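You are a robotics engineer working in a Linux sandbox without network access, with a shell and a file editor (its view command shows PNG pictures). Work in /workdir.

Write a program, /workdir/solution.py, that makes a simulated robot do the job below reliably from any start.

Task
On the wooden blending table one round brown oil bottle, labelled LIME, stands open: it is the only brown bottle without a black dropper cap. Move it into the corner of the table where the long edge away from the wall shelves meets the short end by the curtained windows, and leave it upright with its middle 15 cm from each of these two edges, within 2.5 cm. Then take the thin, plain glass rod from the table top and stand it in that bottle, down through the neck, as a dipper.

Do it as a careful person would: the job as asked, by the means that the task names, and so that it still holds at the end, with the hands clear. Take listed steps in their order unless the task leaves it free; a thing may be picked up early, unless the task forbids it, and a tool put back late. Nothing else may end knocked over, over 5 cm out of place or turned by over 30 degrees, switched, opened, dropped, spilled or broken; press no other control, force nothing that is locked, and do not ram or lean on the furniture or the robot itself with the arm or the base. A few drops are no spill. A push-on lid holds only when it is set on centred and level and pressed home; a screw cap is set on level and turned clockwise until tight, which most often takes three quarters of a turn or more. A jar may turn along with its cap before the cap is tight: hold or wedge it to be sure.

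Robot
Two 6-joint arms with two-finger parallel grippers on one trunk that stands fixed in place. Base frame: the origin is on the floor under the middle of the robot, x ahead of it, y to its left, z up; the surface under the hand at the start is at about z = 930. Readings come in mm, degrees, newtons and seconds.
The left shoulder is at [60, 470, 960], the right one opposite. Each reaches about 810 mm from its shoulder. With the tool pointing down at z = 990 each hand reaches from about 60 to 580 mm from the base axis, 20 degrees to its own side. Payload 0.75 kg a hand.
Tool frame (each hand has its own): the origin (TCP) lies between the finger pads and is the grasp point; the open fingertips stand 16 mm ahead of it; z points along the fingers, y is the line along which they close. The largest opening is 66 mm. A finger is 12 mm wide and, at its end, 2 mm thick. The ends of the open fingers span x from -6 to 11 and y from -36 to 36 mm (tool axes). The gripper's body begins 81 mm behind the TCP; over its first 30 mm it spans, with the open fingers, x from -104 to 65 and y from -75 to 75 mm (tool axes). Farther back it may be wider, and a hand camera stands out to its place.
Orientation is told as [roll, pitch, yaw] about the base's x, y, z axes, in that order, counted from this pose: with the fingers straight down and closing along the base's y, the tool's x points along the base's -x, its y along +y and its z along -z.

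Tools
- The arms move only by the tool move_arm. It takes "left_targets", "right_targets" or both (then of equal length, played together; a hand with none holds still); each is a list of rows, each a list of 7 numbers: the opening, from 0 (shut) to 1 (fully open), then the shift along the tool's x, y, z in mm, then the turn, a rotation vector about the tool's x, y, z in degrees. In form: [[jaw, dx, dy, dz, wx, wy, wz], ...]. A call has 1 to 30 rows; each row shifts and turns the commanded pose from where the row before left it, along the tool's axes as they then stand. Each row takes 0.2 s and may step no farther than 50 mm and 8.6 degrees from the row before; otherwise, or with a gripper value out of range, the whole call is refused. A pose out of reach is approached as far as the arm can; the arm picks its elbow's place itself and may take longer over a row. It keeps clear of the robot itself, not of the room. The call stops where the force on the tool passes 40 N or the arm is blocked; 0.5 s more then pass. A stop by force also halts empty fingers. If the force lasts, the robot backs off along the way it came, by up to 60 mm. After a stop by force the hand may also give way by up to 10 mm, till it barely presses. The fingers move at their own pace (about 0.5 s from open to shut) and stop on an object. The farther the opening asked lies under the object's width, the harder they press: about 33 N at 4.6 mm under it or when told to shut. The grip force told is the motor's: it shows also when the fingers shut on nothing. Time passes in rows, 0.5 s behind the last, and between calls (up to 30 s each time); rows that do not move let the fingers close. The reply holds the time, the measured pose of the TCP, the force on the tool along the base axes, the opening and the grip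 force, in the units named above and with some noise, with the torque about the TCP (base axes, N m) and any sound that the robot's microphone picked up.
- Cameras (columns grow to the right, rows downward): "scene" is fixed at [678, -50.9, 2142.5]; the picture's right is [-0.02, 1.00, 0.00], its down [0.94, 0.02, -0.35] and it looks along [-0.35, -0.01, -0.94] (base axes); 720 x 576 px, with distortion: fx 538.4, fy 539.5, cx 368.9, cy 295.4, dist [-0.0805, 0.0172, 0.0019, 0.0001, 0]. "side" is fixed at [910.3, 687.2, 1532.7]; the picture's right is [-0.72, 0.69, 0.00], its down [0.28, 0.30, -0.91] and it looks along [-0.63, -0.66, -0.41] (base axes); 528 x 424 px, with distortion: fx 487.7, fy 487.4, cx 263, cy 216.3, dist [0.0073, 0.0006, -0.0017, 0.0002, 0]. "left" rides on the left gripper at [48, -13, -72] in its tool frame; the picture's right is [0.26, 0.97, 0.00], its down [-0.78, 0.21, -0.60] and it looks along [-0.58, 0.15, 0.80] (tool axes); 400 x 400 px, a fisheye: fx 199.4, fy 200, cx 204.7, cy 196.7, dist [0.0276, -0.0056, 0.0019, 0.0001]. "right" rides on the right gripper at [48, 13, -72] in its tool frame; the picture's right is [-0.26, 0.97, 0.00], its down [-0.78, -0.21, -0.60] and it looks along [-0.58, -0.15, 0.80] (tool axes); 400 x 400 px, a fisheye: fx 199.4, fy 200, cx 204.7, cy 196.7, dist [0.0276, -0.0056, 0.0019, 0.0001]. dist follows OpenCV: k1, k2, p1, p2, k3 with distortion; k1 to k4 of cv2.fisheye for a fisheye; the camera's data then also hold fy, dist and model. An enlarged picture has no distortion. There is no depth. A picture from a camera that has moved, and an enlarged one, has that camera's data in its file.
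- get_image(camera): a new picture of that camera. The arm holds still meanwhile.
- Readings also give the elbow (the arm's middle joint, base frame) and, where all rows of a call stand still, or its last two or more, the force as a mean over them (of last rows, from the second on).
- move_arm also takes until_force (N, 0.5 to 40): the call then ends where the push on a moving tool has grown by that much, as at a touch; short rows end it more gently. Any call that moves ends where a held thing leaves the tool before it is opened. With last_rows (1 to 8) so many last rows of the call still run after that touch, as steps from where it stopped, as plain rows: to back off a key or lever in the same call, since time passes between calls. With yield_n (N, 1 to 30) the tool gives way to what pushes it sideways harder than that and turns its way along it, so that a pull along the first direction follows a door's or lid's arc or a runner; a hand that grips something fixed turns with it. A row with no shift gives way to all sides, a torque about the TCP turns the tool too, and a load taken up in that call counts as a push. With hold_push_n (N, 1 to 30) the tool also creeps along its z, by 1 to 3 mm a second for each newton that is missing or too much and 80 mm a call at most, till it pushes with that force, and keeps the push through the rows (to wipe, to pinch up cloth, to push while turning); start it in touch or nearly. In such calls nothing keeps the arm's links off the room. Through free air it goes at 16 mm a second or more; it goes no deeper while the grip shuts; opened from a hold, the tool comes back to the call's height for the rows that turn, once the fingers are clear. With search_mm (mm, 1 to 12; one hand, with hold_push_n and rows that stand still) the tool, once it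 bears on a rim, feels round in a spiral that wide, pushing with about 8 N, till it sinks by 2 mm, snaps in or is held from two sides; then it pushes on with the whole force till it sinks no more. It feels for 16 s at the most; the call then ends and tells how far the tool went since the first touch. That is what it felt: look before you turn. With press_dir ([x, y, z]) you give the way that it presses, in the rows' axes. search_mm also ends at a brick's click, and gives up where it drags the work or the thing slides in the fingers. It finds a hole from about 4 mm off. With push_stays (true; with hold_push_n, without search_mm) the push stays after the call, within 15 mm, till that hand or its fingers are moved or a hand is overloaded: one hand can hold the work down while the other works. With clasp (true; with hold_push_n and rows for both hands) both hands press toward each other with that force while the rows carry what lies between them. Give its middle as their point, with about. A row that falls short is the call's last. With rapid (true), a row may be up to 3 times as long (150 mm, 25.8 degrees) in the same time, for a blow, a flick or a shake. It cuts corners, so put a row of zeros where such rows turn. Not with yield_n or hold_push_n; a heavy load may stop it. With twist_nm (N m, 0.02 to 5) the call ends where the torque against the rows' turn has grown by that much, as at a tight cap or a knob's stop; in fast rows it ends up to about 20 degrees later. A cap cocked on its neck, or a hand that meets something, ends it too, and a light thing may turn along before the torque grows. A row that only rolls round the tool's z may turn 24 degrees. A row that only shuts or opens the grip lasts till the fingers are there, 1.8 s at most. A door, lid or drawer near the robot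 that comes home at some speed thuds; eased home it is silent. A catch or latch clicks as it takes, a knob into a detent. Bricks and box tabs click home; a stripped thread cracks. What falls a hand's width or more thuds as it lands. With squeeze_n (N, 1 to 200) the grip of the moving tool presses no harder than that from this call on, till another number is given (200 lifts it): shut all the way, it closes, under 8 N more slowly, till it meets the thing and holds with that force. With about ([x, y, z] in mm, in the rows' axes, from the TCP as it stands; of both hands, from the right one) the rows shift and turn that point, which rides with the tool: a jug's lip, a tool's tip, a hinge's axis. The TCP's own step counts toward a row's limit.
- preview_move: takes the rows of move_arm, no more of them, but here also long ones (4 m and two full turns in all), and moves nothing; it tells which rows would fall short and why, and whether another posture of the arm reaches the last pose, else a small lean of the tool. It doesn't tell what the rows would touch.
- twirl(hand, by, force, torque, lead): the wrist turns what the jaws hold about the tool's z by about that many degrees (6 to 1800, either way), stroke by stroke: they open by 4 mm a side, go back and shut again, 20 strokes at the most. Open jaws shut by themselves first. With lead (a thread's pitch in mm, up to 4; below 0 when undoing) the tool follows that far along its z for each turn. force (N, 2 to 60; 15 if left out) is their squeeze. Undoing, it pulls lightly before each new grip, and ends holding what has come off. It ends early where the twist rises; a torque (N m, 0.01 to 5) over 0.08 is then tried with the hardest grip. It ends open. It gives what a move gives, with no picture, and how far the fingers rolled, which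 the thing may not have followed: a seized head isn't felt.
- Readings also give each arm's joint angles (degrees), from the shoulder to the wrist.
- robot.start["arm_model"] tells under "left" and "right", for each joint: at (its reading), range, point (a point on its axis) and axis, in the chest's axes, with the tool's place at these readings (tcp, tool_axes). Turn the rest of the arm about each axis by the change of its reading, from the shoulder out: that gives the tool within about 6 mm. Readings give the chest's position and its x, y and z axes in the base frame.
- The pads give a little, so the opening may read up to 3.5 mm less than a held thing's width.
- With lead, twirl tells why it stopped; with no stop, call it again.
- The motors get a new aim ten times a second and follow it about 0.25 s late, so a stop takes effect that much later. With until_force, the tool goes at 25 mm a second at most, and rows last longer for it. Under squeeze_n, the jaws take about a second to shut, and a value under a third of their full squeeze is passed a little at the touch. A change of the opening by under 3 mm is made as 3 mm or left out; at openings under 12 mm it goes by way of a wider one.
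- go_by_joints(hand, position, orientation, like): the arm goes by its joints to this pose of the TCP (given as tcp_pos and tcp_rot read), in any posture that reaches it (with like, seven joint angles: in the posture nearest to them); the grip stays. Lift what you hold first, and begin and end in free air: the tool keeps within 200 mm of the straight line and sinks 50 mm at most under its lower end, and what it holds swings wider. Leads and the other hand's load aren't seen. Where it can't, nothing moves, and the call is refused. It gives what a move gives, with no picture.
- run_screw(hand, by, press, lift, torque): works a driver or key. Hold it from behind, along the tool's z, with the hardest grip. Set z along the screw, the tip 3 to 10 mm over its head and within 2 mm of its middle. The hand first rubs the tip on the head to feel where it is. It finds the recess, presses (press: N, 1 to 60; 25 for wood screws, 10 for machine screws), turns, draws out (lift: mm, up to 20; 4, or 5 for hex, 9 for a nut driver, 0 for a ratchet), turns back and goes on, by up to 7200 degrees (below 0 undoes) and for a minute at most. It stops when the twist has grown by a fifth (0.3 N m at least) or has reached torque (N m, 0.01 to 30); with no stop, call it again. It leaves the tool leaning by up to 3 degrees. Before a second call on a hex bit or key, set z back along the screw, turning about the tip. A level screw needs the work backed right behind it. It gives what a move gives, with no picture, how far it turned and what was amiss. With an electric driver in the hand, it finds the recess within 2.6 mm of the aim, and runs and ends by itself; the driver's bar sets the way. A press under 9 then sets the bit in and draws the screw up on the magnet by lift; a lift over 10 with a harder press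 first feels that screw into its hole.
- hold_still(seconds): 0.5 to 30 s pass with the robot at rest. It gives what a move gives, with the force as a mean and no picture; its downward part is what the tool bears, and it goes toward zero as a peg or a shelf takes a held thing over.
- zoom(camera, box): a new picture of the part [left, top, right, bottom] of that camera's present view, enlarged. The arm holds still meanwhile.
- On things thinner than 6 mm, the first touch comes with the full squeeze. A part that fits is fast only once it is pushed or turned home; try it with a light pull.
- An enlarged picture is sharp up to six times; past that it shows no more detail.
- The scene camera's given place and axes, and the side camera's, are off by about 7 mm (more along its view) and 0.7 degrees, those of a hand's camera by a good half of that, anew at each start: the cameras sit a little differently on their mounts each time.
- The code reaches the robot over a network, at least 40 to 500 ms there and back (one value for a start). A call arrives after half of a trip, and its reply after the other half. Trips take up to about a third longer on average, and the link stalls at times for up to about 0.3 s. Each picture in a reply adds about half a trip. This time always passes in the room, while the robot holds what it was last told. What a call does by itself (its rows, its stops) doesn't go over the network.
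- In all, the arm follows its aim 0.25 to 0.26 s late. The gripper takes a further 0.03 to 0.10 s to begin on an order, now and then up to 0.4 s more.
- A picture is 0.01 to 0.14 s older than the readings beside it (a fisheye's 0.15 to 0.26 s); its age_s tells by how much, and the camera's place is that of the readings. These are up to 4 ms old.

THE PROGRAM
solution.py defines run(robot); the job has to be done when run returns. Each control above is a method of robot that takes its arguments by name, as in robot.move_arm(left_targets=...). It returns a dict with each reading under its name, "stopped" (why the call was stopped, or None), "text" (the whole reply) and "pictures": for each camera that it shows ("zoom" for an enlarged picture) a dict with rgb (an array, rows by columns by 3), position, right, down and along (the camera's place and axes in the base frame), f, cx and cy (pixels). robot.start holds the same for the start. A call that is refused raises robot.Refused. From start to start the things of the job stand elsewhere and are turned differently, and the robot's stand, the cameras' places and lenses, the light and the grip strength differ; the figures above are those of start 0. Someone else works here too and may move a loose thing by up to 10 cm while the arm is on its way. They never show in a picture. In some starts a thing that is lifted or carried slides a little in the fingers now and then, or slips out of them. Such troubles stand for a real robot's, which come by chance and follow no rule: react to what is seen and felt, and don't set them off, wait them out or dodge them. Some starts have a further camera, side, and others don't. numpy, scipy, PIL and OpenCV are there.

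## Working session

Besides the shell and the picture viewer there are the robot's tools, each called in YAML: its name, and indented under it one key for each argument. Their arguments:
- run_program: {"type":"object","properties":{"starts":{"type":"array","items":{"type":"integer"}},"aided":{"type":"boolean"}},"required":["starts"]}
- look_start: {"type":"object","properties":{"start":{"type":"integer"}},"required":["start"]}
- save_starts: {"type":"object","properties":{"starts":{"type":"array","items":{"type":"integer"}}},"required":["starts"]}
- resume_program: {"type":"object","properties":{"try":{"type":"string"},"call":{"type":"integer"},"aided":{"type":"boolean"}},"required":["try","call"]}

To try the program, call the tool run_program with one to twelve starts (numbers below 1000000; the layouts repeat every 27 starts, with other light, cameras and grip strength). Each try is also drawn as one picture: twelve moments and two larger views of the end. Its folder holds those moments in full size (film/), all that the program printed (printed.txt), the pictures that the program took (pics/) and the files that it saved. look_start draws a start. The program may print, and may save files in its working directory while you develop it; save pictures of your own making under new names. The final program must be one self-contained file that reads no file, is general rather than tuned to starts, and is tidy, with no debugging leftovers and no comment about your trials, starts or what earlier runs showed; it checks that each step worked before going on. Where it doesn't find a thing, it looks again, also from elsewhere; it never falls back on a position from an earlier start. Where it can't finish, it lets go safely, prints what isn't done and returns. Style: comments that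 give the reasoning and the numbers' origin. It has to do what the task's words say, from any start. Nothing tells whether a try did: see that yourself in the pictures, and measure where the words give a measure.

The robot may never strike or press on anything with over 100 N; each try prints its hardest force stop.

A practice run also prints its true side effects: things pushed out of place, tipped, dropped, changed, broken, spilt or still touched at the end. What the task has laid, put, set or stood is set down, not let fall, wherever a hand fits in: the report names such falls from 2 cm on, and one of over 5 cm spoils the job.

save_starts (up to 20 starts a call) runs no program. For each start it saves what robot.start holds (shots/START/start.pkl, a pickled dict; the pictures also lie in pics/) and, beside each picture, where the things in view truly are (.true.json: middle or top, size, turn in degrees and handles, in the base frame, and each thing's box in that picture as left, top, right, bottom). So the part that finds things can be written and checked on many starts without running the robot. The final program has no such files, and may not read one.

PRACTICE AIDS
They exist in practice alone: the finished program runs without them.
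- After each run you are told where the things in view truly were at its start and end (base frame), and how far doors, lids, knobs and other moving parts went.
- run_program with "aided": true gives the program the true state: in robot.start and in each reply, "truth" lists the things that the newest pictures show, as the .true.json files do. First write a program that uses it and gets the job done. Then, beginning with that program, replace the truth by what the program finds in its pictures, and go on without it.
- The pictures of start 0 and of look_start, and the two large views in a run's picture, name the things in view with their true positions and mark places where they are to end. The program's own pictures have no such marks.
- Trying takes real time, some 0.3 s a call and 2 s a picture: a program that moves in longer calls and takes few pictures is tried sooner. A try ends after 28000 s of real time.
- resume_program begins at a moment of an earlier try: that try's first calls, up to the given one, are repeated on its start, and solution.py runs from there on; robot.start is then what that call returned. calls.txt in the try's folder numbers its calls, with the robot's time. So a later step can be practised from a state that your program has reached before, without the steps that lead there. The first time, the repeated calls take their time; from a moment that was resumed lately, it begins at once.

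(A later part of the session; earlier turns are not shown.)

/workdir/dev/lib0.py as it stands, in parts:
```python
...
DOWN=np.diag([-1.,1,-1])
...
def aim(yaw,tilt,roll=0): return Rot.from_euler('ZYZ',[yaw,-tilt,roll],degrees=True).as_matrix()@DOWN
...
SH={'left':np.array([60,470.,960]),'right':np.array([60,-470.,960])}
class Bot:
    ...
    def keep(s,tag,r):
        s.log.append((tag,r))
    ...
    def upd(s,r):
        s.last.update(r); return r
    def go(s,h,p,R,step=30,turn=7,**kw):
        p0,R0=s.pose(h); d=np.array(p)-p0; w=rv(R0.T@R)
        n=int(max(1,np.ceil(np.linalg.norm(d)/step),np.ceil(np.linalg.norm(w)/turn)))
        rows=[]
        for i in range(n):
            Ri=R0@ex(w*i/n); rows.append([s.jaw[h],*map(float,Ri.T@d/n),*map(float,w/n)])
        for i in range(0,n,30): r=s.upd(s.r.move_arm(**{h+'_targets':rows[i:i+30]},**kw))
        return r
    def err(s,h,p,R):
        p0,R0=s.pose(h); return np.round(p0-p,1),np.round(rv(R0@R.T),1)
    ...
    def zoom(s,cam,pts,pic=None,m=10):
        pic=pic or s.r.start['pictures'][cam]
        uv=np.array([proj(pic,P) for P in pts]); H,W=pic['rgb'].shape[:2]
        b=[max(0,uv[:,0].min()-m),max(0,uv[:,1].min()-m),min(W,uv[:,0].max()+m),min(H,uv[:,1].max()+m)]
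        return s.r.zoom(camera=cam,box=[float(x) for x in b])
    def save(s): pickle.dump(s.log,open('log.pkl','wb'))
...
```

```bash
cd /workdir; cut -c1-330 runs/004_start15/printed.txt | head -34; ls runs/004_start15; python3 -c "
import pickle,cv2,numpy as np
L=pickle.load(open('runs/004_start15/log.pkl','rb'))
ims=[list(r['pictures'].values())[0]['rgb'] for t,r in L if t in('left','right','hz')]
cv2.imwrite('v/a.png',np.vstack([np.hstack(ims[:4]),np.hstack(ims[4:8])])[...,::-1])
"
```

```text
[ 450. -181.  977.]
right (array([-0.1,  1.7, -2.8]), array([-0.2,  0.7, -0.2])) 2.4 []
    (array([ 1.1, -1.4, -1.5]), array([-0.1,  0.1,  0.3])) [8.3, 6.6, 7.0] [30.0, -28.1, 0.0, 106.6, 3.2, 66.7, -5.7]
right (array([-5.2, -4.9,  5. ]), array([ 0.5, -0.8,  0.2])) 5.0 []
    (array([-0.3,  1.3,  0.2]), array([ 0.1, -0.4, -0.3])) [-5.4, -12.0, -8.5] [68.7, -1.8, 0.0, 81.9, -30.1, 81.2, 58.7]
right (array([ 1.7,  2.4, -1.9]), array([-0. ,  0.3, -0.2])) 8.1 []
    (array([ 3.1, -0.4, -1. ]), array([ 0. ,  0.5, -0.1])) [-9.8, -2.6, -8.7] [21.1, 4.4, 0.0, 68.6, 18.6, 83.6, -37.0]
left (array([-3.8,  2.4, -2.6]), array([0.7, 0.3, 0.1])) 14.2 []
    (array([-0.2, -1.9, -1.4]), array([ 0.3, -0.2, -0. ])) [-8.0, 7.4, -8.2] [49.7, -15.9, 0.0, 96.8, -9.5, 65.4, 15.8]
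left (array([0.8, 3.8, 4.4]), array([-0. , -0.1, -0.4])) 16.8 []
    (array([-0.2, -1.7,  0.3]), array([ 0.1, -0.1,  0.2])) [-5.2, 19.1, -13.5] [71.8, 12.4, 0.0, 63.4, -28.9, 84.2, 54.7]
left (array([ 1.4, -1.5, -3.9]), array([-0.2,  0.1,  0.8])) 20.1 []
    (array([ 1.6, -0.4,  1. ]), array([-0. ,  0. , -0.5])) [-15.7, 9.5, -12.0] [32.2, 29.1, 0.0, 30.7, 20.2, 97.0, -36.7]
t: 21.0
left_tcp_pos: [471.6, 129.6, 1171.0]
left_tcp_rot: [0.0, -30.0, -75.5]
left_ft_force: [-15.7, 9.5, -12.0]
left_ft_torque: [-0.13, -0.04, 0.05]
left_width: 66.0
left_grip_force: 0.1
left_joint angles: [32.2, 29.1, 0.0, 30.7, 20.2, 97.0, -36.7]
left_elbow: [226.9, 363.9, 1193.0]
right_tcp_pos: [252.8, -470.7, 1157.3]
right_tcp_rot: [0.6, 0.0, 0.3]
right_ft_force: [6.0, 0.6, 4.1]
right_ft_torque: [0.04, -0.22, 0.01]
right_width: 66.0
right_grip_force: 0.2
right_joint angles: [-0.9, -28.0, 0.0, 97.7, 0.7, 110.4, -1.1]
right_elbow: [-28.0, -469.1, 1253.1]
left joints allow a turn about the tool's z of: [130.0, -210.0]
chest position: [-0.1, -0.1, 959.8]
chest axes: [[1.0, 0.0, 0.0], [0.0, 1.0, 0.0], [0.0, 0.0, 1.0]]
{'stopped': None, 'text': 'right hand would fall short: row 1 (row 1: joint 5 at its end (1 is at the shoulder); short by 286.0 mm and 0.0 degrees; no clear posture reaches the last pose from here)', 'right hand would fall short': 'row 1 (row 1: joint 5 at its end (1 is at the shoulder); short by 286.0 mm and 0.0 degrees; no cle
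calls.txt
film
film.png
log.pkl
pics
printed.txt
solution.py
```

View /workdir/v/a.png

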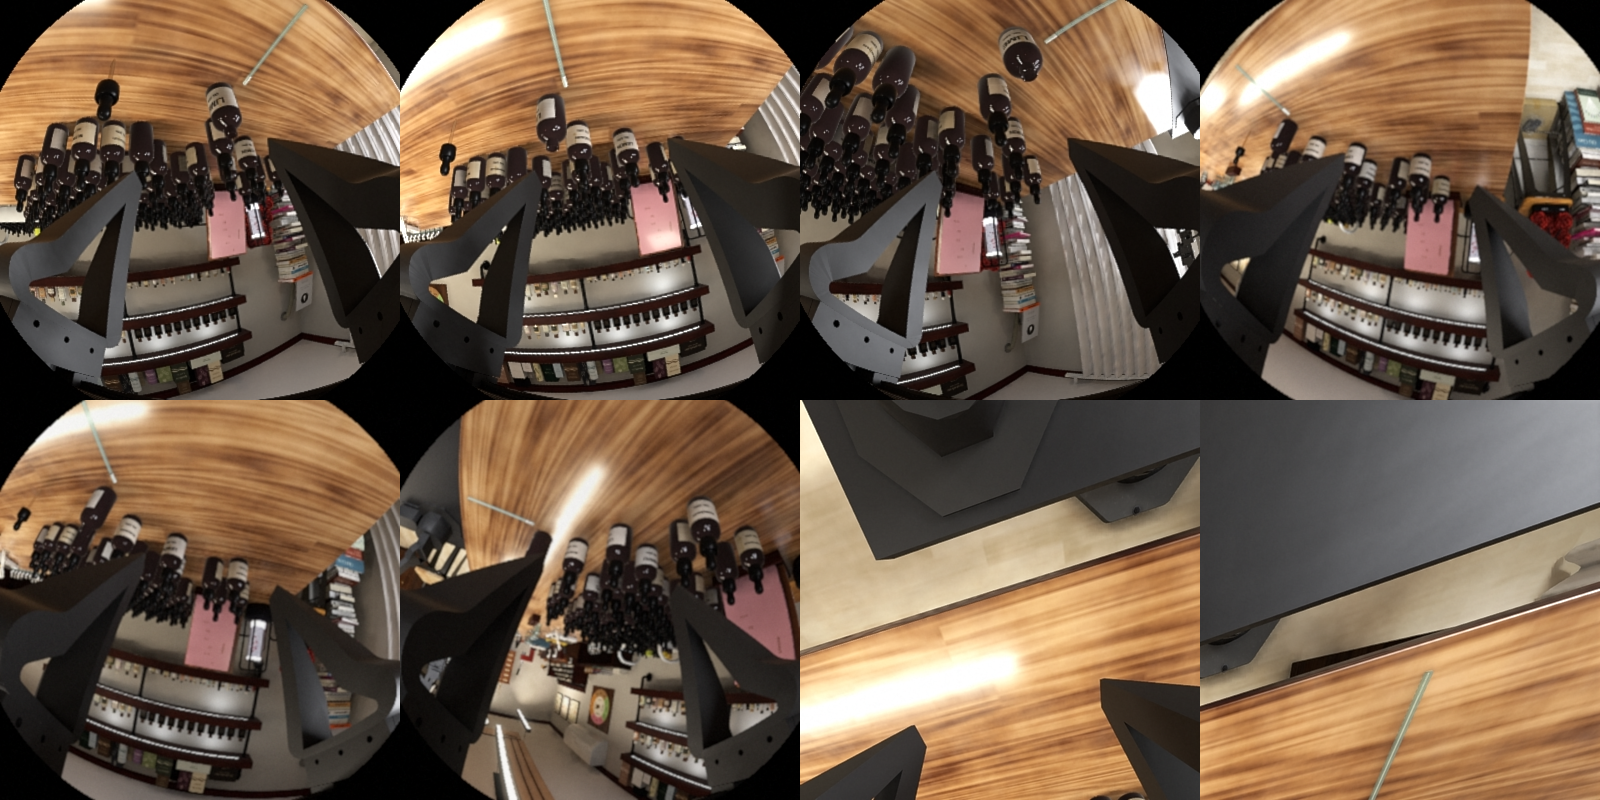

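```bash
cd /workdir; cat > dev/cam.py <<'E'
import numpy as np, cv2
from scipy.spatial.transform import Rotation as Rot
TABLE_Z=930.
def ex(v): return Rot.from_rotvec(v,degrees=True).as_matrix()
def rv(R): return Rot.from_matrix(R).as_rotvec(degrees=True)
class View:
    def __init__(s,p):
        s.rgb=np.ascontiguousarray(p['rgb']); s.pos=np.array(p['position'],float)
        u,_,vt=np.linalg.svd(np.array([p['right'],p['down'],p['along']],float).T); s.rot=u@vt
        s.f=np.array([p['f'],p.get('fy',p['f'])]); s.c=np.array([p['cx'],p['cy']]); s.dist=p.get('dist'); s.fish=p.get('model')=='fisheye'
        s.pos0,s.rot0=s.pos.copy(),s.rot.copy()
    def project(s,P):
        d=(np.asarray(P,float)-s.pos)@s.rot
        x,y,z=d[...,0],d[...,1],d[...,2]
        if s.fish:
            r=np.maximum(np.hypot(x,y),1e-9); t=np.arctan2(r,z); k=s.dist; t2=t*t
            g=t*(1+t2*(k[0]+t2*(k[1]+t2*(k[2]+t2*k[3]))))/r; ok=t<np.radians(60); x,y=x*g,y*g
        else:
            ok=z>1; z=np.maximum(z,1); x,y=x/z,y/z
            if s.dist is not None:
                k1,k2,p1,p2,k3=s.dist; r=x*x+y*y; g=1+r*(k1+r*(k2+r*k3)); ok=ok&(r<1.5)
                x,y=x*g+2*p1*x*y+p2*(r+2*x*x),y*g+p1*(r+2*y*y)+2*p2*x*y
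        uv=np.stack([x,y],-1)*s.f+s.c; h,w=s.rgb.shape[:2]
        return uv,ok&(uv[...,0]>0)&(uv[...,0]<w-1)&(uv[...,1]>0)&(uv[...,1]<h-1)
    def ortho(s,x0,y0,nx,ny,mm,z=TABLE_Z):
        X,Y=np.meshgrid(x0+mm*np.arange(nx),y0+mm*np.arange(ny),indexing='ij')
        uv,ok=s.project(np.stack([X,Y,np.full(X.shape,z)],-1))
        im=cv2.remap(s.rgb,uv.astype(np.float32),None,cv2.INTER_LINEAR); im[~ok]=0
        return im,ok
E
python3 -c "
import sys; sys.path.insert(0,'dev')
from cam import *
import pickle
L=pickle.load(open('runs/004_start15/log.pkl','rb'))
ims=[View(list(r['pictures'].values())[0]).ortho(200,-500,280,560,1.5)[0] for t,r in L if t in('scene','side','left','right')]
cv2.imwrite('v/a.png',np.vstack([np.hstack(ims[i:i+2]) for i in (0,2,4,6)])[...,::-1])
"
```

```text
(no output)
```

View /workdir/v/a.png

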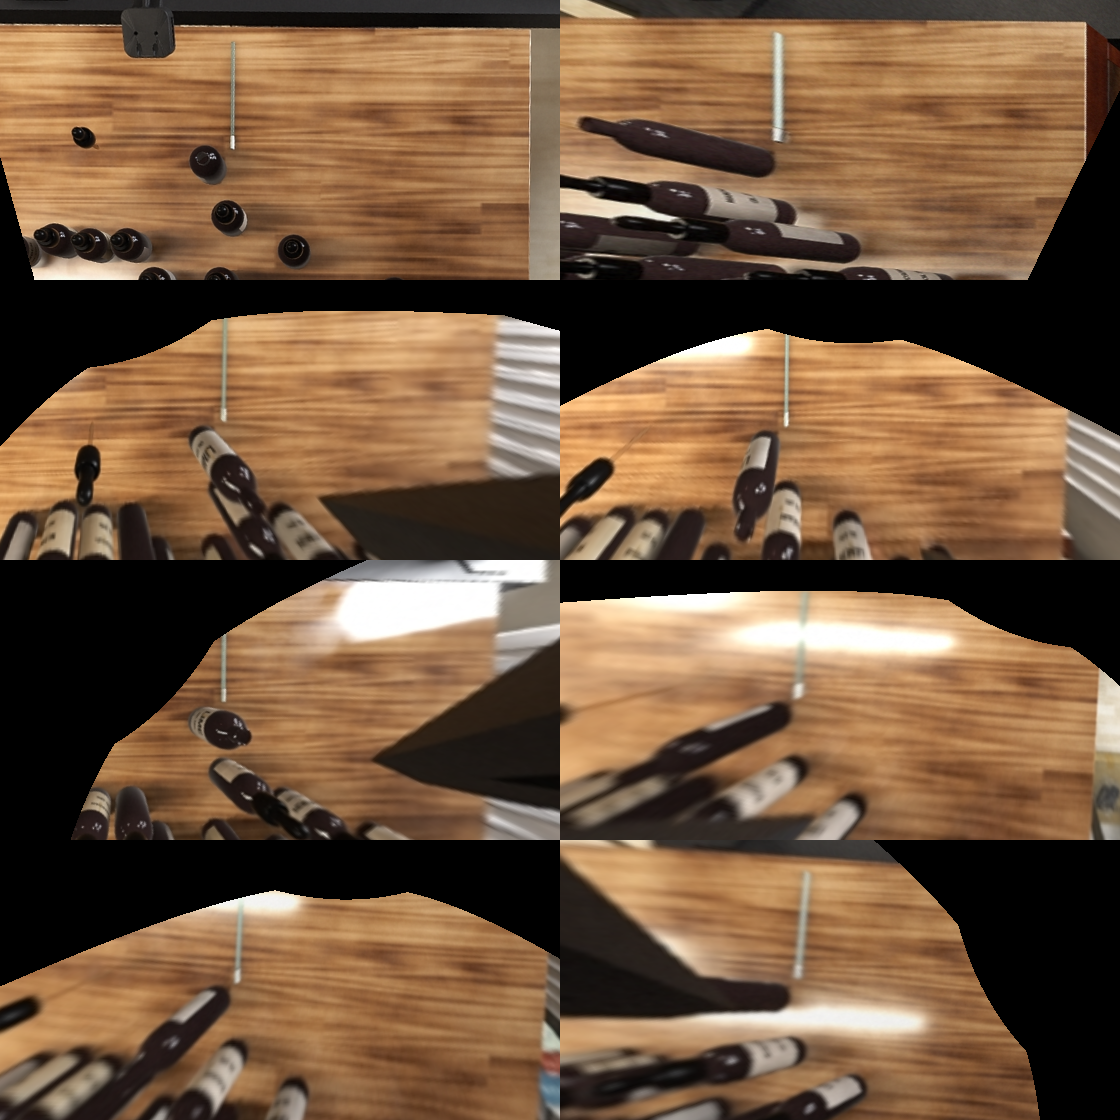

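```bash
cd /workdir; cat > dev/reg.py <<'E'
from cam import *
import time
MM=2.0; X0,Y0,NX,NY=150.,-650.,340,620
GX,GY=np.meshgrid(X0+MM*np.arange(NX),Y0+MM*np.arange(NY),indexing='ij')
def blur(a,s): return cv2.GaussianBlur(a,(0,0),s)
def ray_dirs(v,P): 
    d=P-v.pos; return d
def grain(v):
    P=np.stack([GX,GY,np.full(GX.shape,TABLE_Z)],-1)
    uv,ok=v.project(P)
    g=np.stack([np.gradient(uv,axis=0),np.gradient(uv,axis=1)],-1)
    n2=(g**2).sum((-1,-2)); det=np.abs(g[...,0,0]*g[...,1,1]-g[...,0,1]*g[...,1,0])
    px=det/np.sqrt(n2+1e-9)   # about the least pixels per cell
    sig=0.4*np.median(px[ok]) if ok.any() else 0
    src=v.rgb.astype(np.float32)
    if sig>0.5: src=blur(src,sig)
    im=cv2.remap(src,uv.astype(np.float32),None,cv2.INTER_LINEAR)+4
    r,gr,b=im[...,0],im[...,1],im[...,2]
    wood=ok&(r>60)&(r>1.08*gr)&(r>1.3*b)&(px>0.22)
    wood=cv2.erode(wood.astype(np.uint8),np.ones((5,5),np.uint8)).astype(np.float32)
    L=np.log(gr)
    sm=lambda a,s: blur(a*wood,s)/(blur(wood,s)+1e-4)
    band=sm(L,0.8)-sm(L,5)
    band=band/np.sqrt(sm(band**2,10)+0.02**2)
    return np.clip(band,-2.5,2.5)*wood,wood*np.minimum(px,1).astype(np.float32)
class Map:
    def __init__(s): s.sum=np.zeros((NX,NY),np.float32); s.w=np.zeros((NX,NY),np.float32)
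    def add(s,v):
        f,w=grain(v); s.sum+=f*w**2; s.w+=w**2
    def locate(s,v,sd_deg,sd_mm,verbose=False):
        ref=s.sum/(s.w+1e-4); known=(s.w>0).astype(np.float32)
        rng=np.random.default_rng(0)
        prior=np.r_[[np.radians(sd_deg)]*3,[sd_mm]*3]
        total=np.zeros(6); hx,hy=12,18
        for reach in(32,8,4):
            f,w=grain(v)
            pad=cv2.copyMakeBorder(ref,reach,reach,reach,reach,cv2.BORDER_CONSTANT,value=0)
            S=[];J=[];D=[];W=[]
            gx,gy=np.gradient(f)
            for i in range(hx,NX-hx,hx):
                for j in range(hy,NY-hy,hy):
                    sl=np.s_[i-hx:i+hx+1,j-hy:j+hy+1]
                    if (w[sl]>0).mean()<0.6 or known[sl].mean()<0.4: continue
                    t=f[sl]
                    c=cv2.matchTemplate(pad[i-hx:i+hx+1+2*reach,j-hy:j+hy+1+2*reach],t,cv2.TM_CCORR_NORMED)
                    a,b=np.unravel_index(c.argmax(),c.shape); d=np.array([a,b],float)-reach
                    if 0<a<2*reach and 0<b<2*reach:
                        q=c[a-1:a+2,b-1:b+2]
                        H=np.array([[q[0,1]+q[2,1]-2*q[1,1],(q[0,0]+q[2,2]-q[0,2]-q[2,0])/4],[0,q[1,0]+q[1,2]-2*q[1,1]]]); H[1,0]=H[0,1]
                        H-=1e-4*np.eye(2)
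                        d-=np.clip(np.linalg.solve(H,[(q[2,1]-q[0,1])/2,(q[1,2]-q[1,0])/2]),-1,1)
                    ray=np.array([GX[i,j],GY[i,j],TABLE_Z])-v.pos
                    onto=np.c_[np.eye(2),-ray[:2]/ray[2]]
                    J.append(onto@np.c_[np.cross(np.eye(3),ray).T,np.eye(3)]); S.append(c); D.append(d*MM)
                    g=np.stack([gx[sl].ravel(),gy[sl].ravel()]); T=g@g.T; T/=np.trace(T)+1e-9
                    W.append(np.linalg.cholesky(T+0.02*np.eye(2)).T*w[sl].mean())
            if len(S)<6: return 0,len(S)
            S,J,D,W=map(np.array,(S,J,D,W)); n=len(S); top=S.max((1,2))
            A=W@J*prior; y=(W@D[...,None])[...,0]
            def solve(wt):
                return np.linalg.solve(np.einsum('n,nia,nib->ab',wt,A,A)+np.eye(6),np.einsum('n,nia,ni->a',wt,A,y)-total/prior)
            def score(th):
                k=np.rint(J@(th*prior)/MM).astype(int)+reach; ok=((k>=0)&(k<=2*reach)).all(1); k=np.clip(k,0,2*reach)
                return S[np.arange(n),k[:,0],k[:,1]]*ok
            th=np.zeros(6)
            if reach>10:
                p=np.maximum(top,0)**4+1e-9; best=-1e9
                for _ in range(300):
                    wt=np.zeros(n); wt[rng.choice(n,3,replace=False,p=p/p.sum())]=1
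                    t=solve(wt); sc=(np.maximum(score(t),0)**2).sum()-0.02*t@t
                    if sc>best: best,th=sc,t
            for k in range(8):
                res=np.linalg.norm(A@th-y,axis=1)
                th=solve(4*np.maximum(top,0)**2/(1+(res/(1.5 if reach>4 else 0.7))**2)**2)
            sc=score(th); th=th*prior; total+=th
            v.rot=ex(np.degrees(th[:3]))@v.rot; v.pos=v.pos+th[3:]
            if verbose: print('   ',reach,n,np.round(np.mean(sc),2),np.round(np.degrees(th[:3]),2),np.round(th[3:],1))
        return (sc>0.6).sum(),n
E
cat > dev/t1.py <<'E'
import sys; sys.path.insert(0,'dev')
from reg import *
import pickle
L=pickle.load(open('runs/004_start15/log.pkl','rb'))
V=[(t,View(list(r['pictures'].values())[0])) for t,r in L if t in('scene','side','left','right')]
m=Map(); m.add(V[0][1])
for t,v in V[1:]:
    t0=time.time(); q=m.locate(v,*((1,12) if t=='side' else (4,15)),verbose=True)
    print(t,q,np.round(rv(v.rot@v.rot0.T),2),np.round(v.pos-v.pos0,1),round(time.time()-t0,2))
E
python3 dev/t1.py
```

```text
    32 248 0.88 [ 0.21 -0.09 -0.15] [ 8.3  1.  -1.2]
    8 241 0.9 [ 0.02 -0.03 -0.02] [0.1 0.1 0.5]
    4 241 0.9 [-0.01  0.01  0.01] [-0.1  0.1 -0.2]
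side (np.int64(226), 241) [ 0.22 -0.11 -0.16] [ 8.3  1.1 -0.9] 0.35
    32 180 0.82 [ 1.64 -1.84 -0.68] [ 0.5  4.2 -1.3]
    8 208 0.87 [-0.14  0.15  0.04] [0.5 0.4 0.3]
    4 206 0.88 [-0.03  0.06 -0.02] [0.1 0.1 0.4]
right (np.int64(195), 206) [ 1.47 -1.64 -0.65] [ 1.1  4.7 -0.6] 0.31
    32 200 0.83 [ 1.46 -1.02  0.24] [0.8 2.6 1.6]
    8 225 0.85 [-0.09  0.01 -0.02] [ 0.   0.5 -0.2]
    4 221 0.86 [-0.03 -0.03 -0.02] [-0.1  0.2 -0.2]
right (np.int64(198), 221) [ 1.34 -1.03  0.2 ] [0.7 3.3 1.2] 0.32
    32 127 0.82 [ 2.35 -1.94 -1.01] [-0.2  1.  -1. ]
    8 141 0.87 [-0.27  0.2   0.09] [1.  1.3 0.4]
    4 137 0.89 [-0.   -0.01  0.  ] [-0.   0.3 -0.1]
right (np.int64(133), 137) [ 2.07 -1.75 -0.92] [ 0.8  2.5 -0.7] 0.25
    32 212 0.69 [-1.47  0.53  2.94] [  1.6 -10.   -6.2]
    8 207 0.78 [-0.14 -0.13 -0.04] [-0.3  1.  -0.7]
    4 208 0.78 [-0.05 -0.01 -0.03] [ 0.   0.3 -0.1]
left (np.int64(167), 208) [-1.66  0.41  2.86] [ 1.3 -8.8 -7. ] 0.31
    32 233 0.71 [-2.01 -0.26  2.59] [ 3.3 -8.2 -7.4]
    8 222 0.83 [-0.11 -0.04 -0.04] [-0.4  0.8  0. ]
    4 222 0.83 [0.01 0.   0.01] [-0.  -0.1  0. ]
left (np.int64(192), 222) [-2.11 -0.29  2.56] [ 2.9 -7.6 -7.3] 0.33
    32 161 0.75 [-0.51  1.08  3.64] [-0.7 -8.1 -5.4]
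    8 169 0.81 [-0.12  0.01  0.03] [-0.   0.9  0.5]
    4 170 0.82 [-0.05 -0.04  0.01] [-0.2  0.2 -0.1]
left (np.int64(146), 170) [-0.68  1.05  3.68] [-0.9 -7.  -5. ] 0.28
```

```bash
cd /workdir; cat > dev/e2.py <<'E'
def jgo(b,h,p,R):
    o=Rot.from_matrix(R@DOWN).as_euler('xyz',degrees=True)
    return b.upd(b.r.go_by_joints(hand=h,position=[float(x) for x in p],orientation=[float(x) for x in o]))
def run(robot):
    b=Bot(robot); st=robot.start; out=open('out.txt','w')
    for h in('left','right'): b.go(h,(220,SH[h][1],1160),aim(0,0))
    for c in st['pictures']:
        if c in SH: continue
        for y0,y1 in((-550,0),(-50,500)):
            try: b.keep(c,b.zoom(c,[(x,y,z) for x in(200,700) for y in (y0,y1) for z in(930,1060)],m=0))
            except robot.Refused as e: print(e,file=out)
    for h,poses in(('right',[((300,-400,1150),35,30),((500,-330,1170),85,30),((280,-150,1150),10,30),((370,-180,1130),0,0)]),('left',[((300,50,1150),-20,30),((500,130,1170),-85,30),((350,250,1170),0,0)])):
        for p,yaw,tilt in poses:
            R=aim(yaw,tilt); t=b.last['t']; r=jgo(b,h,p,R); print(h,b.err(h,p,R),round(r['t']-t,1),r['stopped'],r[h+'_joint angles'],file=out)
            q=robot.get_image(camera=h); q['pose']=dict(r); b.keep(h,q)
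        b.go(h,(220,SH[h][1],1160),aim(0,0))
    b.save()
E
cat dev/lib0.py dev/e2.py > solution.py
```

```text
(no output)
```

run_program:
  starts: [4,9,16,17,26,22,20,8]

```text
start 4: the program crashed; ended at 25 s after 18 calls; force stops 0; side effects: none; picture: runs/005_start4/film.png
truly, at the start (base frame, mm): dropper bottle middle [557.0, -144.0, 977.0], turned 81.0 degrees; blending table left end top [460.0, -250.0, 930.0], turned -90.0 degrees; glass rod middle [440.0, -150.0, 933.0], turned -90.0 degrees; dropper cap middle [520.0, -350.0, 985.0], turned -90.0 degrees; dropper cap middle [627.0, -149.0, 1004.0], turned -126.0 degrees; dropper bottle middle [627.0, -149.0, 977.0], turned -126.0 degrees; dropper cap middle [668.0, -291.0, 1004.0], turned 72.0 degrees; dropper cap middle [675.0, -55.0, 1004.0], turned -73.0 degrees; dropper cap middle [668.0, -344.0, 1004.0], turned -133.0 degrees
truly, at the end (base frame, mm): dropper bottle middle [557.0, -144.0, 977.0], turned 81.0 degrees; blending table left end top [460.0, -250.0, 930.0], turned -90.0 degrees; glass rod middle [440.0, -150.0, 933.0], turned -90.0 degrees; dropper cap middle [520.0, -350.0, 985.0], turned -90.0 degrees; dropper cap middle [627.0, -149.0, 1004.0], turned -126.0 degrees; dropper cap middle [675.0, -55.0, 1004.0], turned -73.0 degrees; dropper bottle middle [627.0, -149.0, 977.0], turned -126.0 degrees; dropper bottle middle [675.0, -55.0, 977.0], turned -73.0 degrees
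Traceback (most recent call last):
  File "solution.py", line 56, in run
    R=aim(yaw,tilt); t=b.last['t']; r=jgo(b,h,p,R); print(h,b.err(h,p,R),round(r['t']-t,1),r['stopped'],r[h+'_joint angles'],file=out)
                                      ~~~^^^^^^^^^
  File "solution.py", line 45, in jgo
    return b.upd(b.r.go_by_joints(hand=h,position=[float(x) for x in p],orientation=[float(x) for x in o]))
                 ~~~~~~~~~~~~~~~~^^^^^^^^^^^^^^^^^^^^^^^^^^^^^^^^^^^^^^^^^^^^^^^^^^^^^^^^^^^^^^^^^^^^^^^^^
Refused: it found no way there; nothing moved

start 9: the program crashed; ended at 20 s after 18 calls; force stops 0; side effects: none; picture: runs/005_start9/film.png
truly, at the start (base frame, mm): dropper bottle middle [457.0, 38.0, 977.0], turned 86.0 degrees; blending table left end top [410.0, -100.0, 930.0], turned -90.0 degrees; glass rod middle [390.0, 0.0, 933.0], turned -90.0 degrees; dropper cap middle [470.0, -200.0, 985.0], turned -90.0 degrees; dropper cap middle [626.0, -305.0, 1004.0], turned 167.0 degrees; dropper cap middle [625.0, 95.0, 1004.0], turned -73.0 degrees; dropper cap middle [577.0, 1.0, 1004.0], turned -126.0 degrees; dropper cap middle [612.0, -243.0, 1004.0], turned -43.0 degrees; dropper bottle middle [626.0, -305.0, 977.0], turned 167.0 degrees; dropper bottle middle [625.0, 95.0, 977.0], turned -73.0 degrees; dropper bottle middle [577.0, 1.0, 977.0], turned -126.0 degrees; dropper bottle middle [612.0, -243.0, 977.0], turned -43.0 degrees; dropper cap middle [684.0, 238.0, 1004.0], turned -123.0 degrees; dropper cap middle [618.0, -194.0, 1004.0], turned -133.0 degrees; dropper cap middle [700.0, 181.0, 1004.0], turned 147.0 degrees
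truly, at the end (base frame, mm): dropper bottle middle [457.0, 38.0, 977.0], turned 86.0 degrees; blending table left end top [410.0, -100.0, 930.0], turned -90.0 degrees; glass rod middle [390.0, 0.0, 933.0], turned -90.0 degrees; dropper cap middle [577.0, 1.0, 1004.0], turned -126.0 degrees; dropper bottle middle [577.0, 1.0, 977.0], turned -126.0 degrees; dropper cap middle [470.0, -200.0, 985.0], turned -90.0 degrees; dropper cap middle [625.0, 95.0, 1004.0], turned -73.0 degrees; dropper bottle middle [625.0, 95.0, 977.0], turned -73.0 degrees; dropper cap middle [618.0, -141.0, 1004.0], turned 72.0 degrees; dropper bottle middle [618.0, -141.0, 977.0], turned 72.0 degrees; dropper bottle middle [672.0, -10.0, 994.0], turned 35.0 degrees; dropper cap middle [700.0, 85.0, 1004.0], turned -168.0 degrees; dropper cap middle [673.0, -102.0, 1004.0], turned 142.0 degrees; dropper cap middle [618.0, -194.0, 1004.0], turned -133.0 degrees; dropper cap middle [700.0, 181.0, 1004.0], turned 147.0 degrees; dropper bottle middle [700.0, 85.0, 977.0], turned -168.0 degrees
Traceback (most recent call last):
  File "solution.py", line 56, in run
    R=aim(yaw,tilt); t=b.last['t']; r=jgo(b,h,p,R); print(h,b.err(h,p,R),round(r['t']-t,1),r['stopped'],r[h+'_joint angles'],file=out)
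                                      ~~~^^^^^^^^^
  File "solution.py", line 45, in jgo
    return b.upd(b.r.go_by_joints(hand=h,position=[float(x) for x in p],orientation=[float(x) for x in o]))
                 ~~~~~~~~~~~~~~~~^^^^^^^^^^^^^^^^^^^^^^^^^^^^^^^^^^^^^^^^^^^^^^^^^^^^^^^^^^^^^^^^^^^^^^^^^
Refused: it found no way there; nothing moved

start 16: the program crashed; ended at 20 s after 18 calls; force stops 0; side effects: none; picture: runs/005_start16/film.png
truly, at the start (base frame, mm): dropper bottle middle [502.0, -144.0, 977.0], turned 159.0 degrees; blending table left end top [360.0, -350.0, 930.0], turned -90.0 degrees; glass rod middle [340.0, -250.0, 933.0], turned -90.0 degrees; dropper cap middle [527.0, -250.0, 1004.0], turned -126.0 degrees; dropper cap middle [575.0, -155.0, 1004.0], turned -73.0 degrees; dropper bottle middle [527.0, -250.0, 977.0], turned -126.0 degrees; dropper cap middle [420.0, -450.0, 985.0], turned -90.0 degrees; dropper bottle middle [575.0, -155.0, 977.0], turned -73.0 degrees; dropper cap middle [568.0, -391.0, 1004.0], turned 72.0 degrees; dropper cap middle [650.0, -165.0, 1004.0], turned -168.0 degrees; dropper cap middle [622.0, -353.0, 1004.0], turned 142.0 degrees; dropper bottle middle [622.0, -260.0, 994.0], turned 35.0 degrees; dropper cap middle [568.0, -444.0, 1004.0], turned -133.0 degrees; dropper bottle middle [568.0, -391.0, 977.0], turned 72.0 degrees; dropper cap middle [650.0, -69.0, 1004.0], turned 147.0 degrees; dropper cap middle [634.0, -12.0, 1004.0], turned -123.0 degrees
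truly, at the end (base frame, mm): dropper bottle middle [502.0, -144.0, 977.0], turned 159.0 degrees; blending table left end top [360.0, -350.0, 930.0], turned -90.0 degrees; glass rod middle [340.0, -250.0, 933.0], turned -90.0 degrees; dropper cap middle [420.0, -450.0, 985.0], turned -90.0 degrees; dropper cap middle [634.0, -12.0, 1004.0], turned -123.0 degrees; dropper cap middle [575.0, -155.0, 1004.0], turned -73.0 degrees; dropper cap middle [562.0, -494.0, 1004.0], turned -43.0 degrees; dropper cap middle [568.0, -444.0, 1004.0], turned -133.0 degrees; dropper cap middle [568.0, -391.0, 1004.0], turned 72.0 degrees; dropper bottle middle [634.0, -12.0, 977.0], turned -123.0 degrees; dropper bottle middle [575.0, -155.0, 977.0], turned -73.0 degrees; dropper cap middle [576.0, -555.0, 1004.0], turned 167.0 degrees; dropper cap middle [650.0, -69.0, 1004.0], turned 147.0 degrees; dropper bottle middle [562.0, -494.0, 977.0], turned -43.0 degrees; dropper cap middle [527.0, -250.0, 1004.0], turned -126.0 degrees; dropper bottle middle [568.0, -444.0, 977.0], turned -133.0 degrees
Traceback (most recent call last):
  File "solution.py", line 56, in run
    R=aim(yaw,tilt); t=b.last['t']; r=jgo(b,h,p,R); print(h,b.err(h,p,R),round(r['t']-t,1),r['stopped'],r[h+'_joint angles'],file=out)
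                                      ~~~^^^^^^^^^
  File "solution.py", line 45, in jgo
    return b.upd(b.r.go_by_joints(hand=h,position=[float(x) for x in p],orientation=[float(x) for x in o]))
                 ~~~~~~~~~~~~~~~~^^^^^^^^^^^^^^^^^^^^^^^^^^^^^^^^^^^^^^^^^^^^^^^^^^^^^^^^^^^^^^^^^^^^^^^^^
Refused: it found no way there; nothing moved

start 17: the program crashed; ended at 15 s after 18 calls; force stops 0; side effects: none; picture: runs/005_start17/film.png
truly, at the start (base frame, mm): dropper bottle middle [514.0, -170.0, 977.0], turned 87.0 degrees; blending table left end top [360.0, -200.0, 930.0], turned -90.0 degrees; glass rod middle [340.0, -100.0, 933.0], turned -90.0 degrees; dropper cap middle [420.0, -300.0, 985.0], turned -90.0 degrees; dropper cap middle [576.0, -405.0, 1004.0], turned 167.0 degrees; dropper cap middle [562.0, -343.0, 1004.0], turned -43.0 degrees; dropper bottle middle [576.0, -405.0, 977.0], turned 167.0 degrees; dropper cap middle [568.0, -294.0, 1004.0], turned -133.0 degrees; dropper bottle middle [562.0, -343.0, 977.0], turned -43.0 degrees; dropper bottle middle [568.0, -294.0, 977.0], turned -133.0 degrees; dropper cap middle [568.0, -241.0, 1004.0], turned 72.0 degrees; dropper bottle middle [568.0, -241.0, 977.0], turned 72.0 degrees; dropper cap middle [680.0, -513.0, 1004.0], turned 162.0 degrees; dropper bottle middle [666.0, -451.0, 994.0], turned -145.0 degrees; dropper bottle middle [666.0, -400.0, 994.0], turned 146.0 degrees; dropper bottle middle [663.0, -343.0, 994.0], turned 170.0 degrees
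truly, at the end (base frame, mm): dropper bottle middle [514.0, -170.0, 977.0], turned 87.0 degrees; blending table left end top [360.0, -200.0, 930.0], turned -90.0 degrees; glass rod middle [340.0, -100.0, 933.0], turned -90.0 degrees; dropper cap middle [527.0, -99.0, 1004.0], turned -126.0 degrees; dropper cap middle [420.0, -300.0, 985.0], turned -90.0 degrees; dropper cap middle [575.0, -5.0, 1004.0], turned -73.0 degrees; dropper bottle middle [527.0, -99.0, 977.0], turned -126.0 degrees; dropper bottle middle [575.0, -5.0, 977.0], turned -73.0 degrees; dropper cap middle [634.0, 138.0, 1004.0], turned -123.0 degrees; dropper cap middle [650.0, 81.0, 1004.0], turned 147.0 degrees; dropper cap middle [650.0, -15.0, 1004.0], turned -168.0 degrees; dropper cap middle [576.0, -405.0, 1004.0], turned 167.0 degrees; dropper cap middle [562.0, -343.0, 1004.0], turned -43.0 degrees; dropper bottle middle [634.0, 138.0, 977.0], turned -123.0 degrees; dropper bottle middle [650.0, 81.0, 977.0], turned 147.0 degrees; dropper bottle middle [622.0, -110.0, 994.0], turned 35.0 degrees
Traceback (most recent call last):
  File "solution.py", line 56, in run
    R=aim(yaw,tilt); t=b.last['t']; r=jgo(b,h,p,R); print(h,b.err(h,p,R),round(r['t']-t,1),r['stopped'],r[h+'_joint angles'],file=out)
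                                      ~~~^^^^^^^^^
  File "solution.py", line 45, in jgo
    return b.upd(b.r.go_by_joints(hand=h,position=[float(x) for x in p],orientation=[float(x) for x in o]))
                 ~~~~~~~~~~~~~~~~^^^^^^^^^^^^^^^^^^^^^^^^^^^^^^^^^^^^^^^^^^^^^^^^^^^^^^^^^^^^^^^^^^^^^^^^^
Refused: it found no way there; nothing moved

start 26: the program crashed; ended at 21 s after 18 calls; force stops 0; side effects: none; picture: runs/005_start26/film.png
truly, at the start (base frame, mm): dropper bottle middle [438.0, -187.0, 977.0], turned -71.0 degrees; blending table left end top [360.0, -250.0, 930.0], turned -90.0 degrees; glass rod middle [340.0, -150.0, 933.0], turned -90.0 degrees; dropper cap middle [420.0, -350.0, 985.0], turned -90.0 degrees; dropper cap middle [527.0, -150.0, 1004.0], turned -126.0 degrees; dropper cap middle [568.0, -291.0, 1004.0], turned 72.0 degrees; dropper bottle middle [527.0, -150.0, 977.0], turned -126.0 degrees; dropper cap middle [568.0, -344.0, 1004.0], turned -133.0 degrees; dropper cap middle [562.0, -394.0, 1004.0], turned -43.0 degrees; dropper cap middle [575.0, -55.0, 1004.0], turned -73.0 degrees; dropper bottle middle [568.0, -291.0, 977.0], turned 72.0 degrees; dropper cap middle [622.0, -253.0, 1004.0], turned 142.0 degrees; dropper bottle middle [568.0, -344.0, 977.0], turned -133.0 degrees; dropper bottle middle [562.0, -394.0, 977.0], turned -43.0 degrees; dropper bottle middle [575.0, -55.0, 977.0], turned -73.0 degrees; dropper bottle middle [622.0, -160.0, 994.0], turned 35.0 degrees
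truly, at the end (base frame, mm): dropper bottle middle [438.0, -187.0, 977.0], turned -71.0 degrees; blending table left end top [360.0, -250.0, 930.0], turned -90.0 degrees; glass rod middle [340.0, -150.0, 933.0], turned -90.0 degrees; dropper cap middle [420.0, -350.0, 985.0], turned -90.0 degrees; dropper cap middle [575.0, -55.0, 1004.0], turned -73.0 degrees; dropper cap middle [527.0, -150.0, 1004.0], turned -126.0 degrees; dropper bottle middle [575.0, -55.0, 977.0], turned -73.0 degrees; dropper bottle middle [527.0, -150.0, 977.0], turned -126.0 degrees; dropper cap middle [634.0, 88.0, 1004.0], turned -123.0 degrees; dropper cap middle [650.0, 31.0, 1004.0], turned 147.0 degrees; dropper cap middle [562.0, -394.0, 1004.0], turned -43.0 degrees; dropper cap middle [576.0, -455.0, 1004.0], turned 167.0 degrees; dropper bottle middle [634.0, 88.0, 977.0], turned -123.0 degrees; dropper cap middle [650.0, -65.0, 1004.0], turned -168.0 degrees; dropper bottle middle [650.0, 31.0, 977.0], turned 147.0 degrees; dropper cap middle [568.0, -344.0, 1004.0], turned -133.0 degrees
Traceback (most recent call last):
  File "solution.py", line 56, in run
    R=aim(yaw,tilt); t=b.last['t']; r=jgo(b,h,p,R); print(h,b.err(h,p,R),round(r['t']-t,1),r['stopped'],r[h+'_joint angles'],file=out)
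                                      ~~~^^^^^^^^^
  File "solution.py", line 45, in jgo
    return b.upd(b.r.go_by_joints(hand=h,position=[float(x) for x in p],orientation=[float(x) for x in o]))
                 ~~~~~~~~~~~~~~~~^^^^^^^^^^^^^^^^^^^^^^^^^^^^^^^^^^^^^^^^^^^^^^^^^^^^^^^^^^^^^^^^^^^^^^^^^
Refused: it found no way there; nothing moved

start 22: the program crashed; ended at 22 s after 18 calls; force stops 0; side effects: none; picture: runs/005_start22/film.png
truly, at the start (base frame, mm): dropper bottle middle [505.0, -157.0, 977.0], turned -76.0 degrees; blending table left end top [410.0, -300.0, 930.0], turned -90.0 degrees; glass rod middle [390.0, -200.0, 933.0], turned -90.0 degrees; dropper cap middle [470.0, -400.0, 985.0], turned -90.0 degrees; dropper cap middle [577.0, -199.0, 1004.0], turned -126.0 degrees; dropper bottle middle [577.0, -199.0, 977.0], turned -126.0 degrees; dropper cap middle [618.0, -341.0, 1004.0], turned 72.0 degrees; dropper cap middle [625.0, -105.0, 1004.0], turned -73.0 degrees; dropper cap middle [618.0, -394.0, 1004.0], turned -133.0 degrees; dropper bottle middle [618.0, -341.0, 977.0], turned 72.0 degrees; dropper cap middle [612.0, -443.0, 1004.0], turned -43.0 degrees; dropper cap middle [673.0, -302.0, 1004.0], turned 142.0 degrees; dropper bottle middle [625.0, -105.0, 977.0], turned -73.0 degrees
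truly, at the end (base frame, mm): dropper bottle middle [505.0, -157.0, 977.0], turned -76.0 degrees; blending table left end top [410.0, -300.0, 930.0], turned -90.0 degrees; glass rod middle [390.0, -200.0, 933.0], turned -90.0 degrees; dropper cap middle [470.0, -400.0, 985.0], turned -90.0 degrees; dropper cap middle [625.0, -105.0, 1004.0], turned -73.0 degrees; dropper cap middle [577.0, -199.0, 1004.0], turned -126.0 degrees; dropper bottle middle [625.0, -105.0, 977.0], turned -73.0 degrees; dropper cap middle [684.0, 38.0, 1004.0], turned -123.0 degrees; dropper cap middle [612.0, -443.0, 1004.0], turned -43.0 degrees; dropper bottle middle [577.0, -199.0, 977.0], turned -126.0 degrees; dropper cap middle [618.0, -394.0, 1004.0], turned -133.0 degrees; dropper cap middle [626.0, -505.0, 1004.0], turned 167.0 degrees; dropper cap middle [700.0, -19.0, 1004.0], turned 147.0 degrees; dropper bottle middle [684.0, 38.0, 977.0], turned -123.0 degrees; dropper bottle middle [612.0, -443.0, 977.0], turned -43.0 degrees; dropper cap middle [618.0, -341.0, 1004.0], turned 72.0 degrees
Traceback (most recent call last):
  File "solution.py", line 56, in run
    R=aim(yaw,tilt); t=b.last['t']; r=jgo(b,h,p,R); print(h,b.err(h,p,R),round(r['t']-t,1),r['stopped'],r[h+'_joint angles'],file=out)
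                                      ~~~^^^^^^^^^
  File "solution.py", line 45, in jgo
    return b.upd(b.r.go_by_joints(hand=h,position=[float(x) for x in p],orientation=[float(x) for x in o]))
                 ~~~~~~~~~~~~~~~~^^^^^^^^^^^^^^^^^^^^^^^^^^^^^^^^^^^^^^^^^^^^^^^^^^^^^^^^^^^^^^^^^^^^^^^^^
Refused: it found no way there; nothing moved

start 20: the program crashed; ended at 16 s after 18 calls; force stops 0; side effects: none; picture: runs/005_start20/film.png
truly, at the start (base frame, mm): dropper bottle middle [554.0, 24.0, 977.0], turned 18.0 degrees; blending table left end top [410.0, -200.0, 930.0], turned -90.0 degrees; glass rod middle [390.0, -100.0, 933.0], turned -90.0 degrees; dropper cap middle [470.0, -300.0, 985.0], turned -90.0 degrees; dropper cap middle [626.0, -405.0, 1004.0], turned 167.0 degrees; dropper cap middle [612.0, -343.0, 1004.0], turned -43.0 degrees; dropper bottle middle [626.0, -405.0, 977.0], turned 167.0 degrees; dropper bottle middle [612.0, -343.0, 977.0], turned -43.0 degrees; dropper cap middle [618.0, -294.0, 1004.0], turned -133.0 degrees; dropper bottle middle [618.0, -294.0, 977.0], turned -133.0 degrees; dropper cap middle [618.0, -241.0, 1004.0], turned 72.0 degrees; dropper bottle middle [618.0, -241.0, 977.0], turned 72.0 degrees
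truly, at the end (base frame, mm): dropper bottle middle [554.0, 24.0, 977.0], turned 18.0 degrees; blending table left end top [410.0, -200.0, 930.0], turned -90.0 degrees; glass rod middle [390.0, -100.0, 933.0], turned -90.0 degrees; dropper cap middle [470.0, -300.0, 985.0], turned -90.0 degrees; dropper cap middle [577.0, -99.0, 1004.0], turned -126.0 degrees; dropper cap middle [625.0, -5.0, 1004.0], turned -73.0 degrees; dropper bottle middle [577.0, -99.0, 977.0], turned -126.0 degrees; dropper bottle middle [625.0, -5.0, 977.0], turned -73.0 degrees; dropper cap middle [684.0, 138.0, 1004.0], turned -123.0 degrees; dropper cap middle [700.0, 81.0, 1004.0], turned 147.0 degrees; dropper cap middle [700.0, -15.0, 1004.0], turned -168.0 degrees; dropper cap middle [626.0, -405.0, 1004.0], turned 167.0 degrees; dropper cap middle [612.0, -343.0, 1004.0], turned -43.0 degrees; dropper bottle middle [684.0, 138.0, 977.0], turned -123.0 degrees; dropper bottle middle [700.0, 81.0, 977.0], turned 147.0 degrees; dropper bottle middle [672.0, -110.0, 994.0], turned 35.0 degrees
Traceback (most recent call last):
  File "solution.py", line 56, in run
    R=aim(yaw,tilt); t=b.last['t']; r=jgo(b,h,p,R); print(h,b.err(h,p,R),round(r['t']-t,1),r['stopped'],r[h+'_joint angles'],file=out)
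                                      ~~~^^^^^^^^^
  File "solution.py", line 45, in jgo
    return b.upd(b.r.go_by_joints(hand=h,position=[float(x) for x in p],orientation=[float(x) for x in o]))
                 ~~~~~~~~~~~~~~~~^^^^^^^^^^^^^^^^^^^^^^^^^^^^^^^^^^^^^^^^^^^^^^^^^^^^^^^^^^^^^^^^^^^^^^^^^
Refused: it found no way there; nothing moved

start 8: the program crashed; ended at 18 s after 18 calls; force stops 0; side effects: none; picture: runs/005_start8/film.png
truly, at the start (base frame, mm): dropper bottle middle [406.0, -98.0, 977.0], turned -73.0 degrees; blending table left end top [360.0, -250.0, 930.0], turned -90.0 degrees; glass rod middle [340.0, -150.0, 933.0], turned -90.0 degrees; dropper cap middle [420.0, -350.0, 985.0], turned -90.0 degrees; dropper cap middle [527.0, -150.0, 1004.0], turned -126.0 degrees; dropper bottle middle [527.0, -150.0, 977.0], turned -126.0 degrees; dropper cap middle [568.0, -291.0, 1004.0], turned 72.0 degrees; dropper cap middle [575.0, -55.0, 1004.0], turned -73.0 degrees; dropper cap middle [568.0, -344.0, 1004.0], turned -133.0 degrees; dropper bottle middle [568.0, -291.0, 977.0], turned 72.0 degrees; dropper cap middle [622.0, -253.0, 1004.0], turned 142.0 degrees; dropper bottle middle [575.0, -55.0, 977.0], turned -73.0 degrees; dropper cap middle [562.0, -394.0, 1004.0], turned -43.0 degrees; dropper bottle middle [568.0, -344.0, 977.0], turned -133.0 degrees; dropper bottle middle [622.0, -160.0, 994.0], turned 35.0 degrees; dropper bottle middle [622.0, -253.0, 977.0], turned 142.0 degrees
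truly, at the end (base frame, mm): dropper bottle middle [406.0, -98.0, 977.0], turned -73.0 degrees; blending table left end top [360.0, -250.0, 930.0], turned -90.0 degrees; glass rod middle [340.0, -150.0, 933.0], turned -90.0 degrees; dropper cap middle [420.0, -350.0, 985.0], turned -90.0 degrees; dropper cap middle [575.0, -55.0, 1004.0], turned -73.0 degrees; dropper cap middle [527.0, -150.0, 1004.0], turned -126.0 degrees; dropper bottle middle [575.0, -55.0, 977.0], turned -73.0 degrees; dropper bottle middle [527.0, -150.0, 977.0], turned -126.0 degrees; dropper cap middle [634.0, 88.0, 1004.0], turned -123.0 degrees; dropper cap middle [562.0, -394.0, 1004.0], turned -43.0 degrees; dropper cap middle [650.0, 31.0, 1004.0], turned 147.0 degrees; dropper cap middle [576.0, -455.0, 1004.0], turned 167.0 degrees; dropper bottle middle [634.0, 88.0, 977.0], turned -123.0 degrees; dropper cap middle [650.0, -65.0, 1004.0], turned -168.0 degrees; dropper cap middle [568.0, -344.0, 1004.0], turned -133.0 degrees; dropper bottle middle [562.0, -394.0, 977.0], turned -43.0 degrees
Traceback (most recent call last):
  File "solution.py", line 56, in run
    R=aim(yaw,tilt); t=b.last['t']; r=jgo(b,h,p,R); print(h,b.err(h,p,R),round(r['t']-t,1),r['stopped'],r[h+'_joint angles'],file=out)
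                                      ~~~^^^^^^^^^
  File "solution.py", line 45, in jgo
    return b.upd(b.r.go_by_joints(hand=h,position=[float(x) for x in p],orientation=[float(x) for x in o]))
                 ~~~~~~~~~~~~~~~~^^^^^^^^^^^^^^^^^^^^^^^^^^^^^^^^^^^^^^^^^^^^^^^^^^^^^^^^^^^^^^^^^^^^^^^^^
Refused: it found no way there; nothing moved
```

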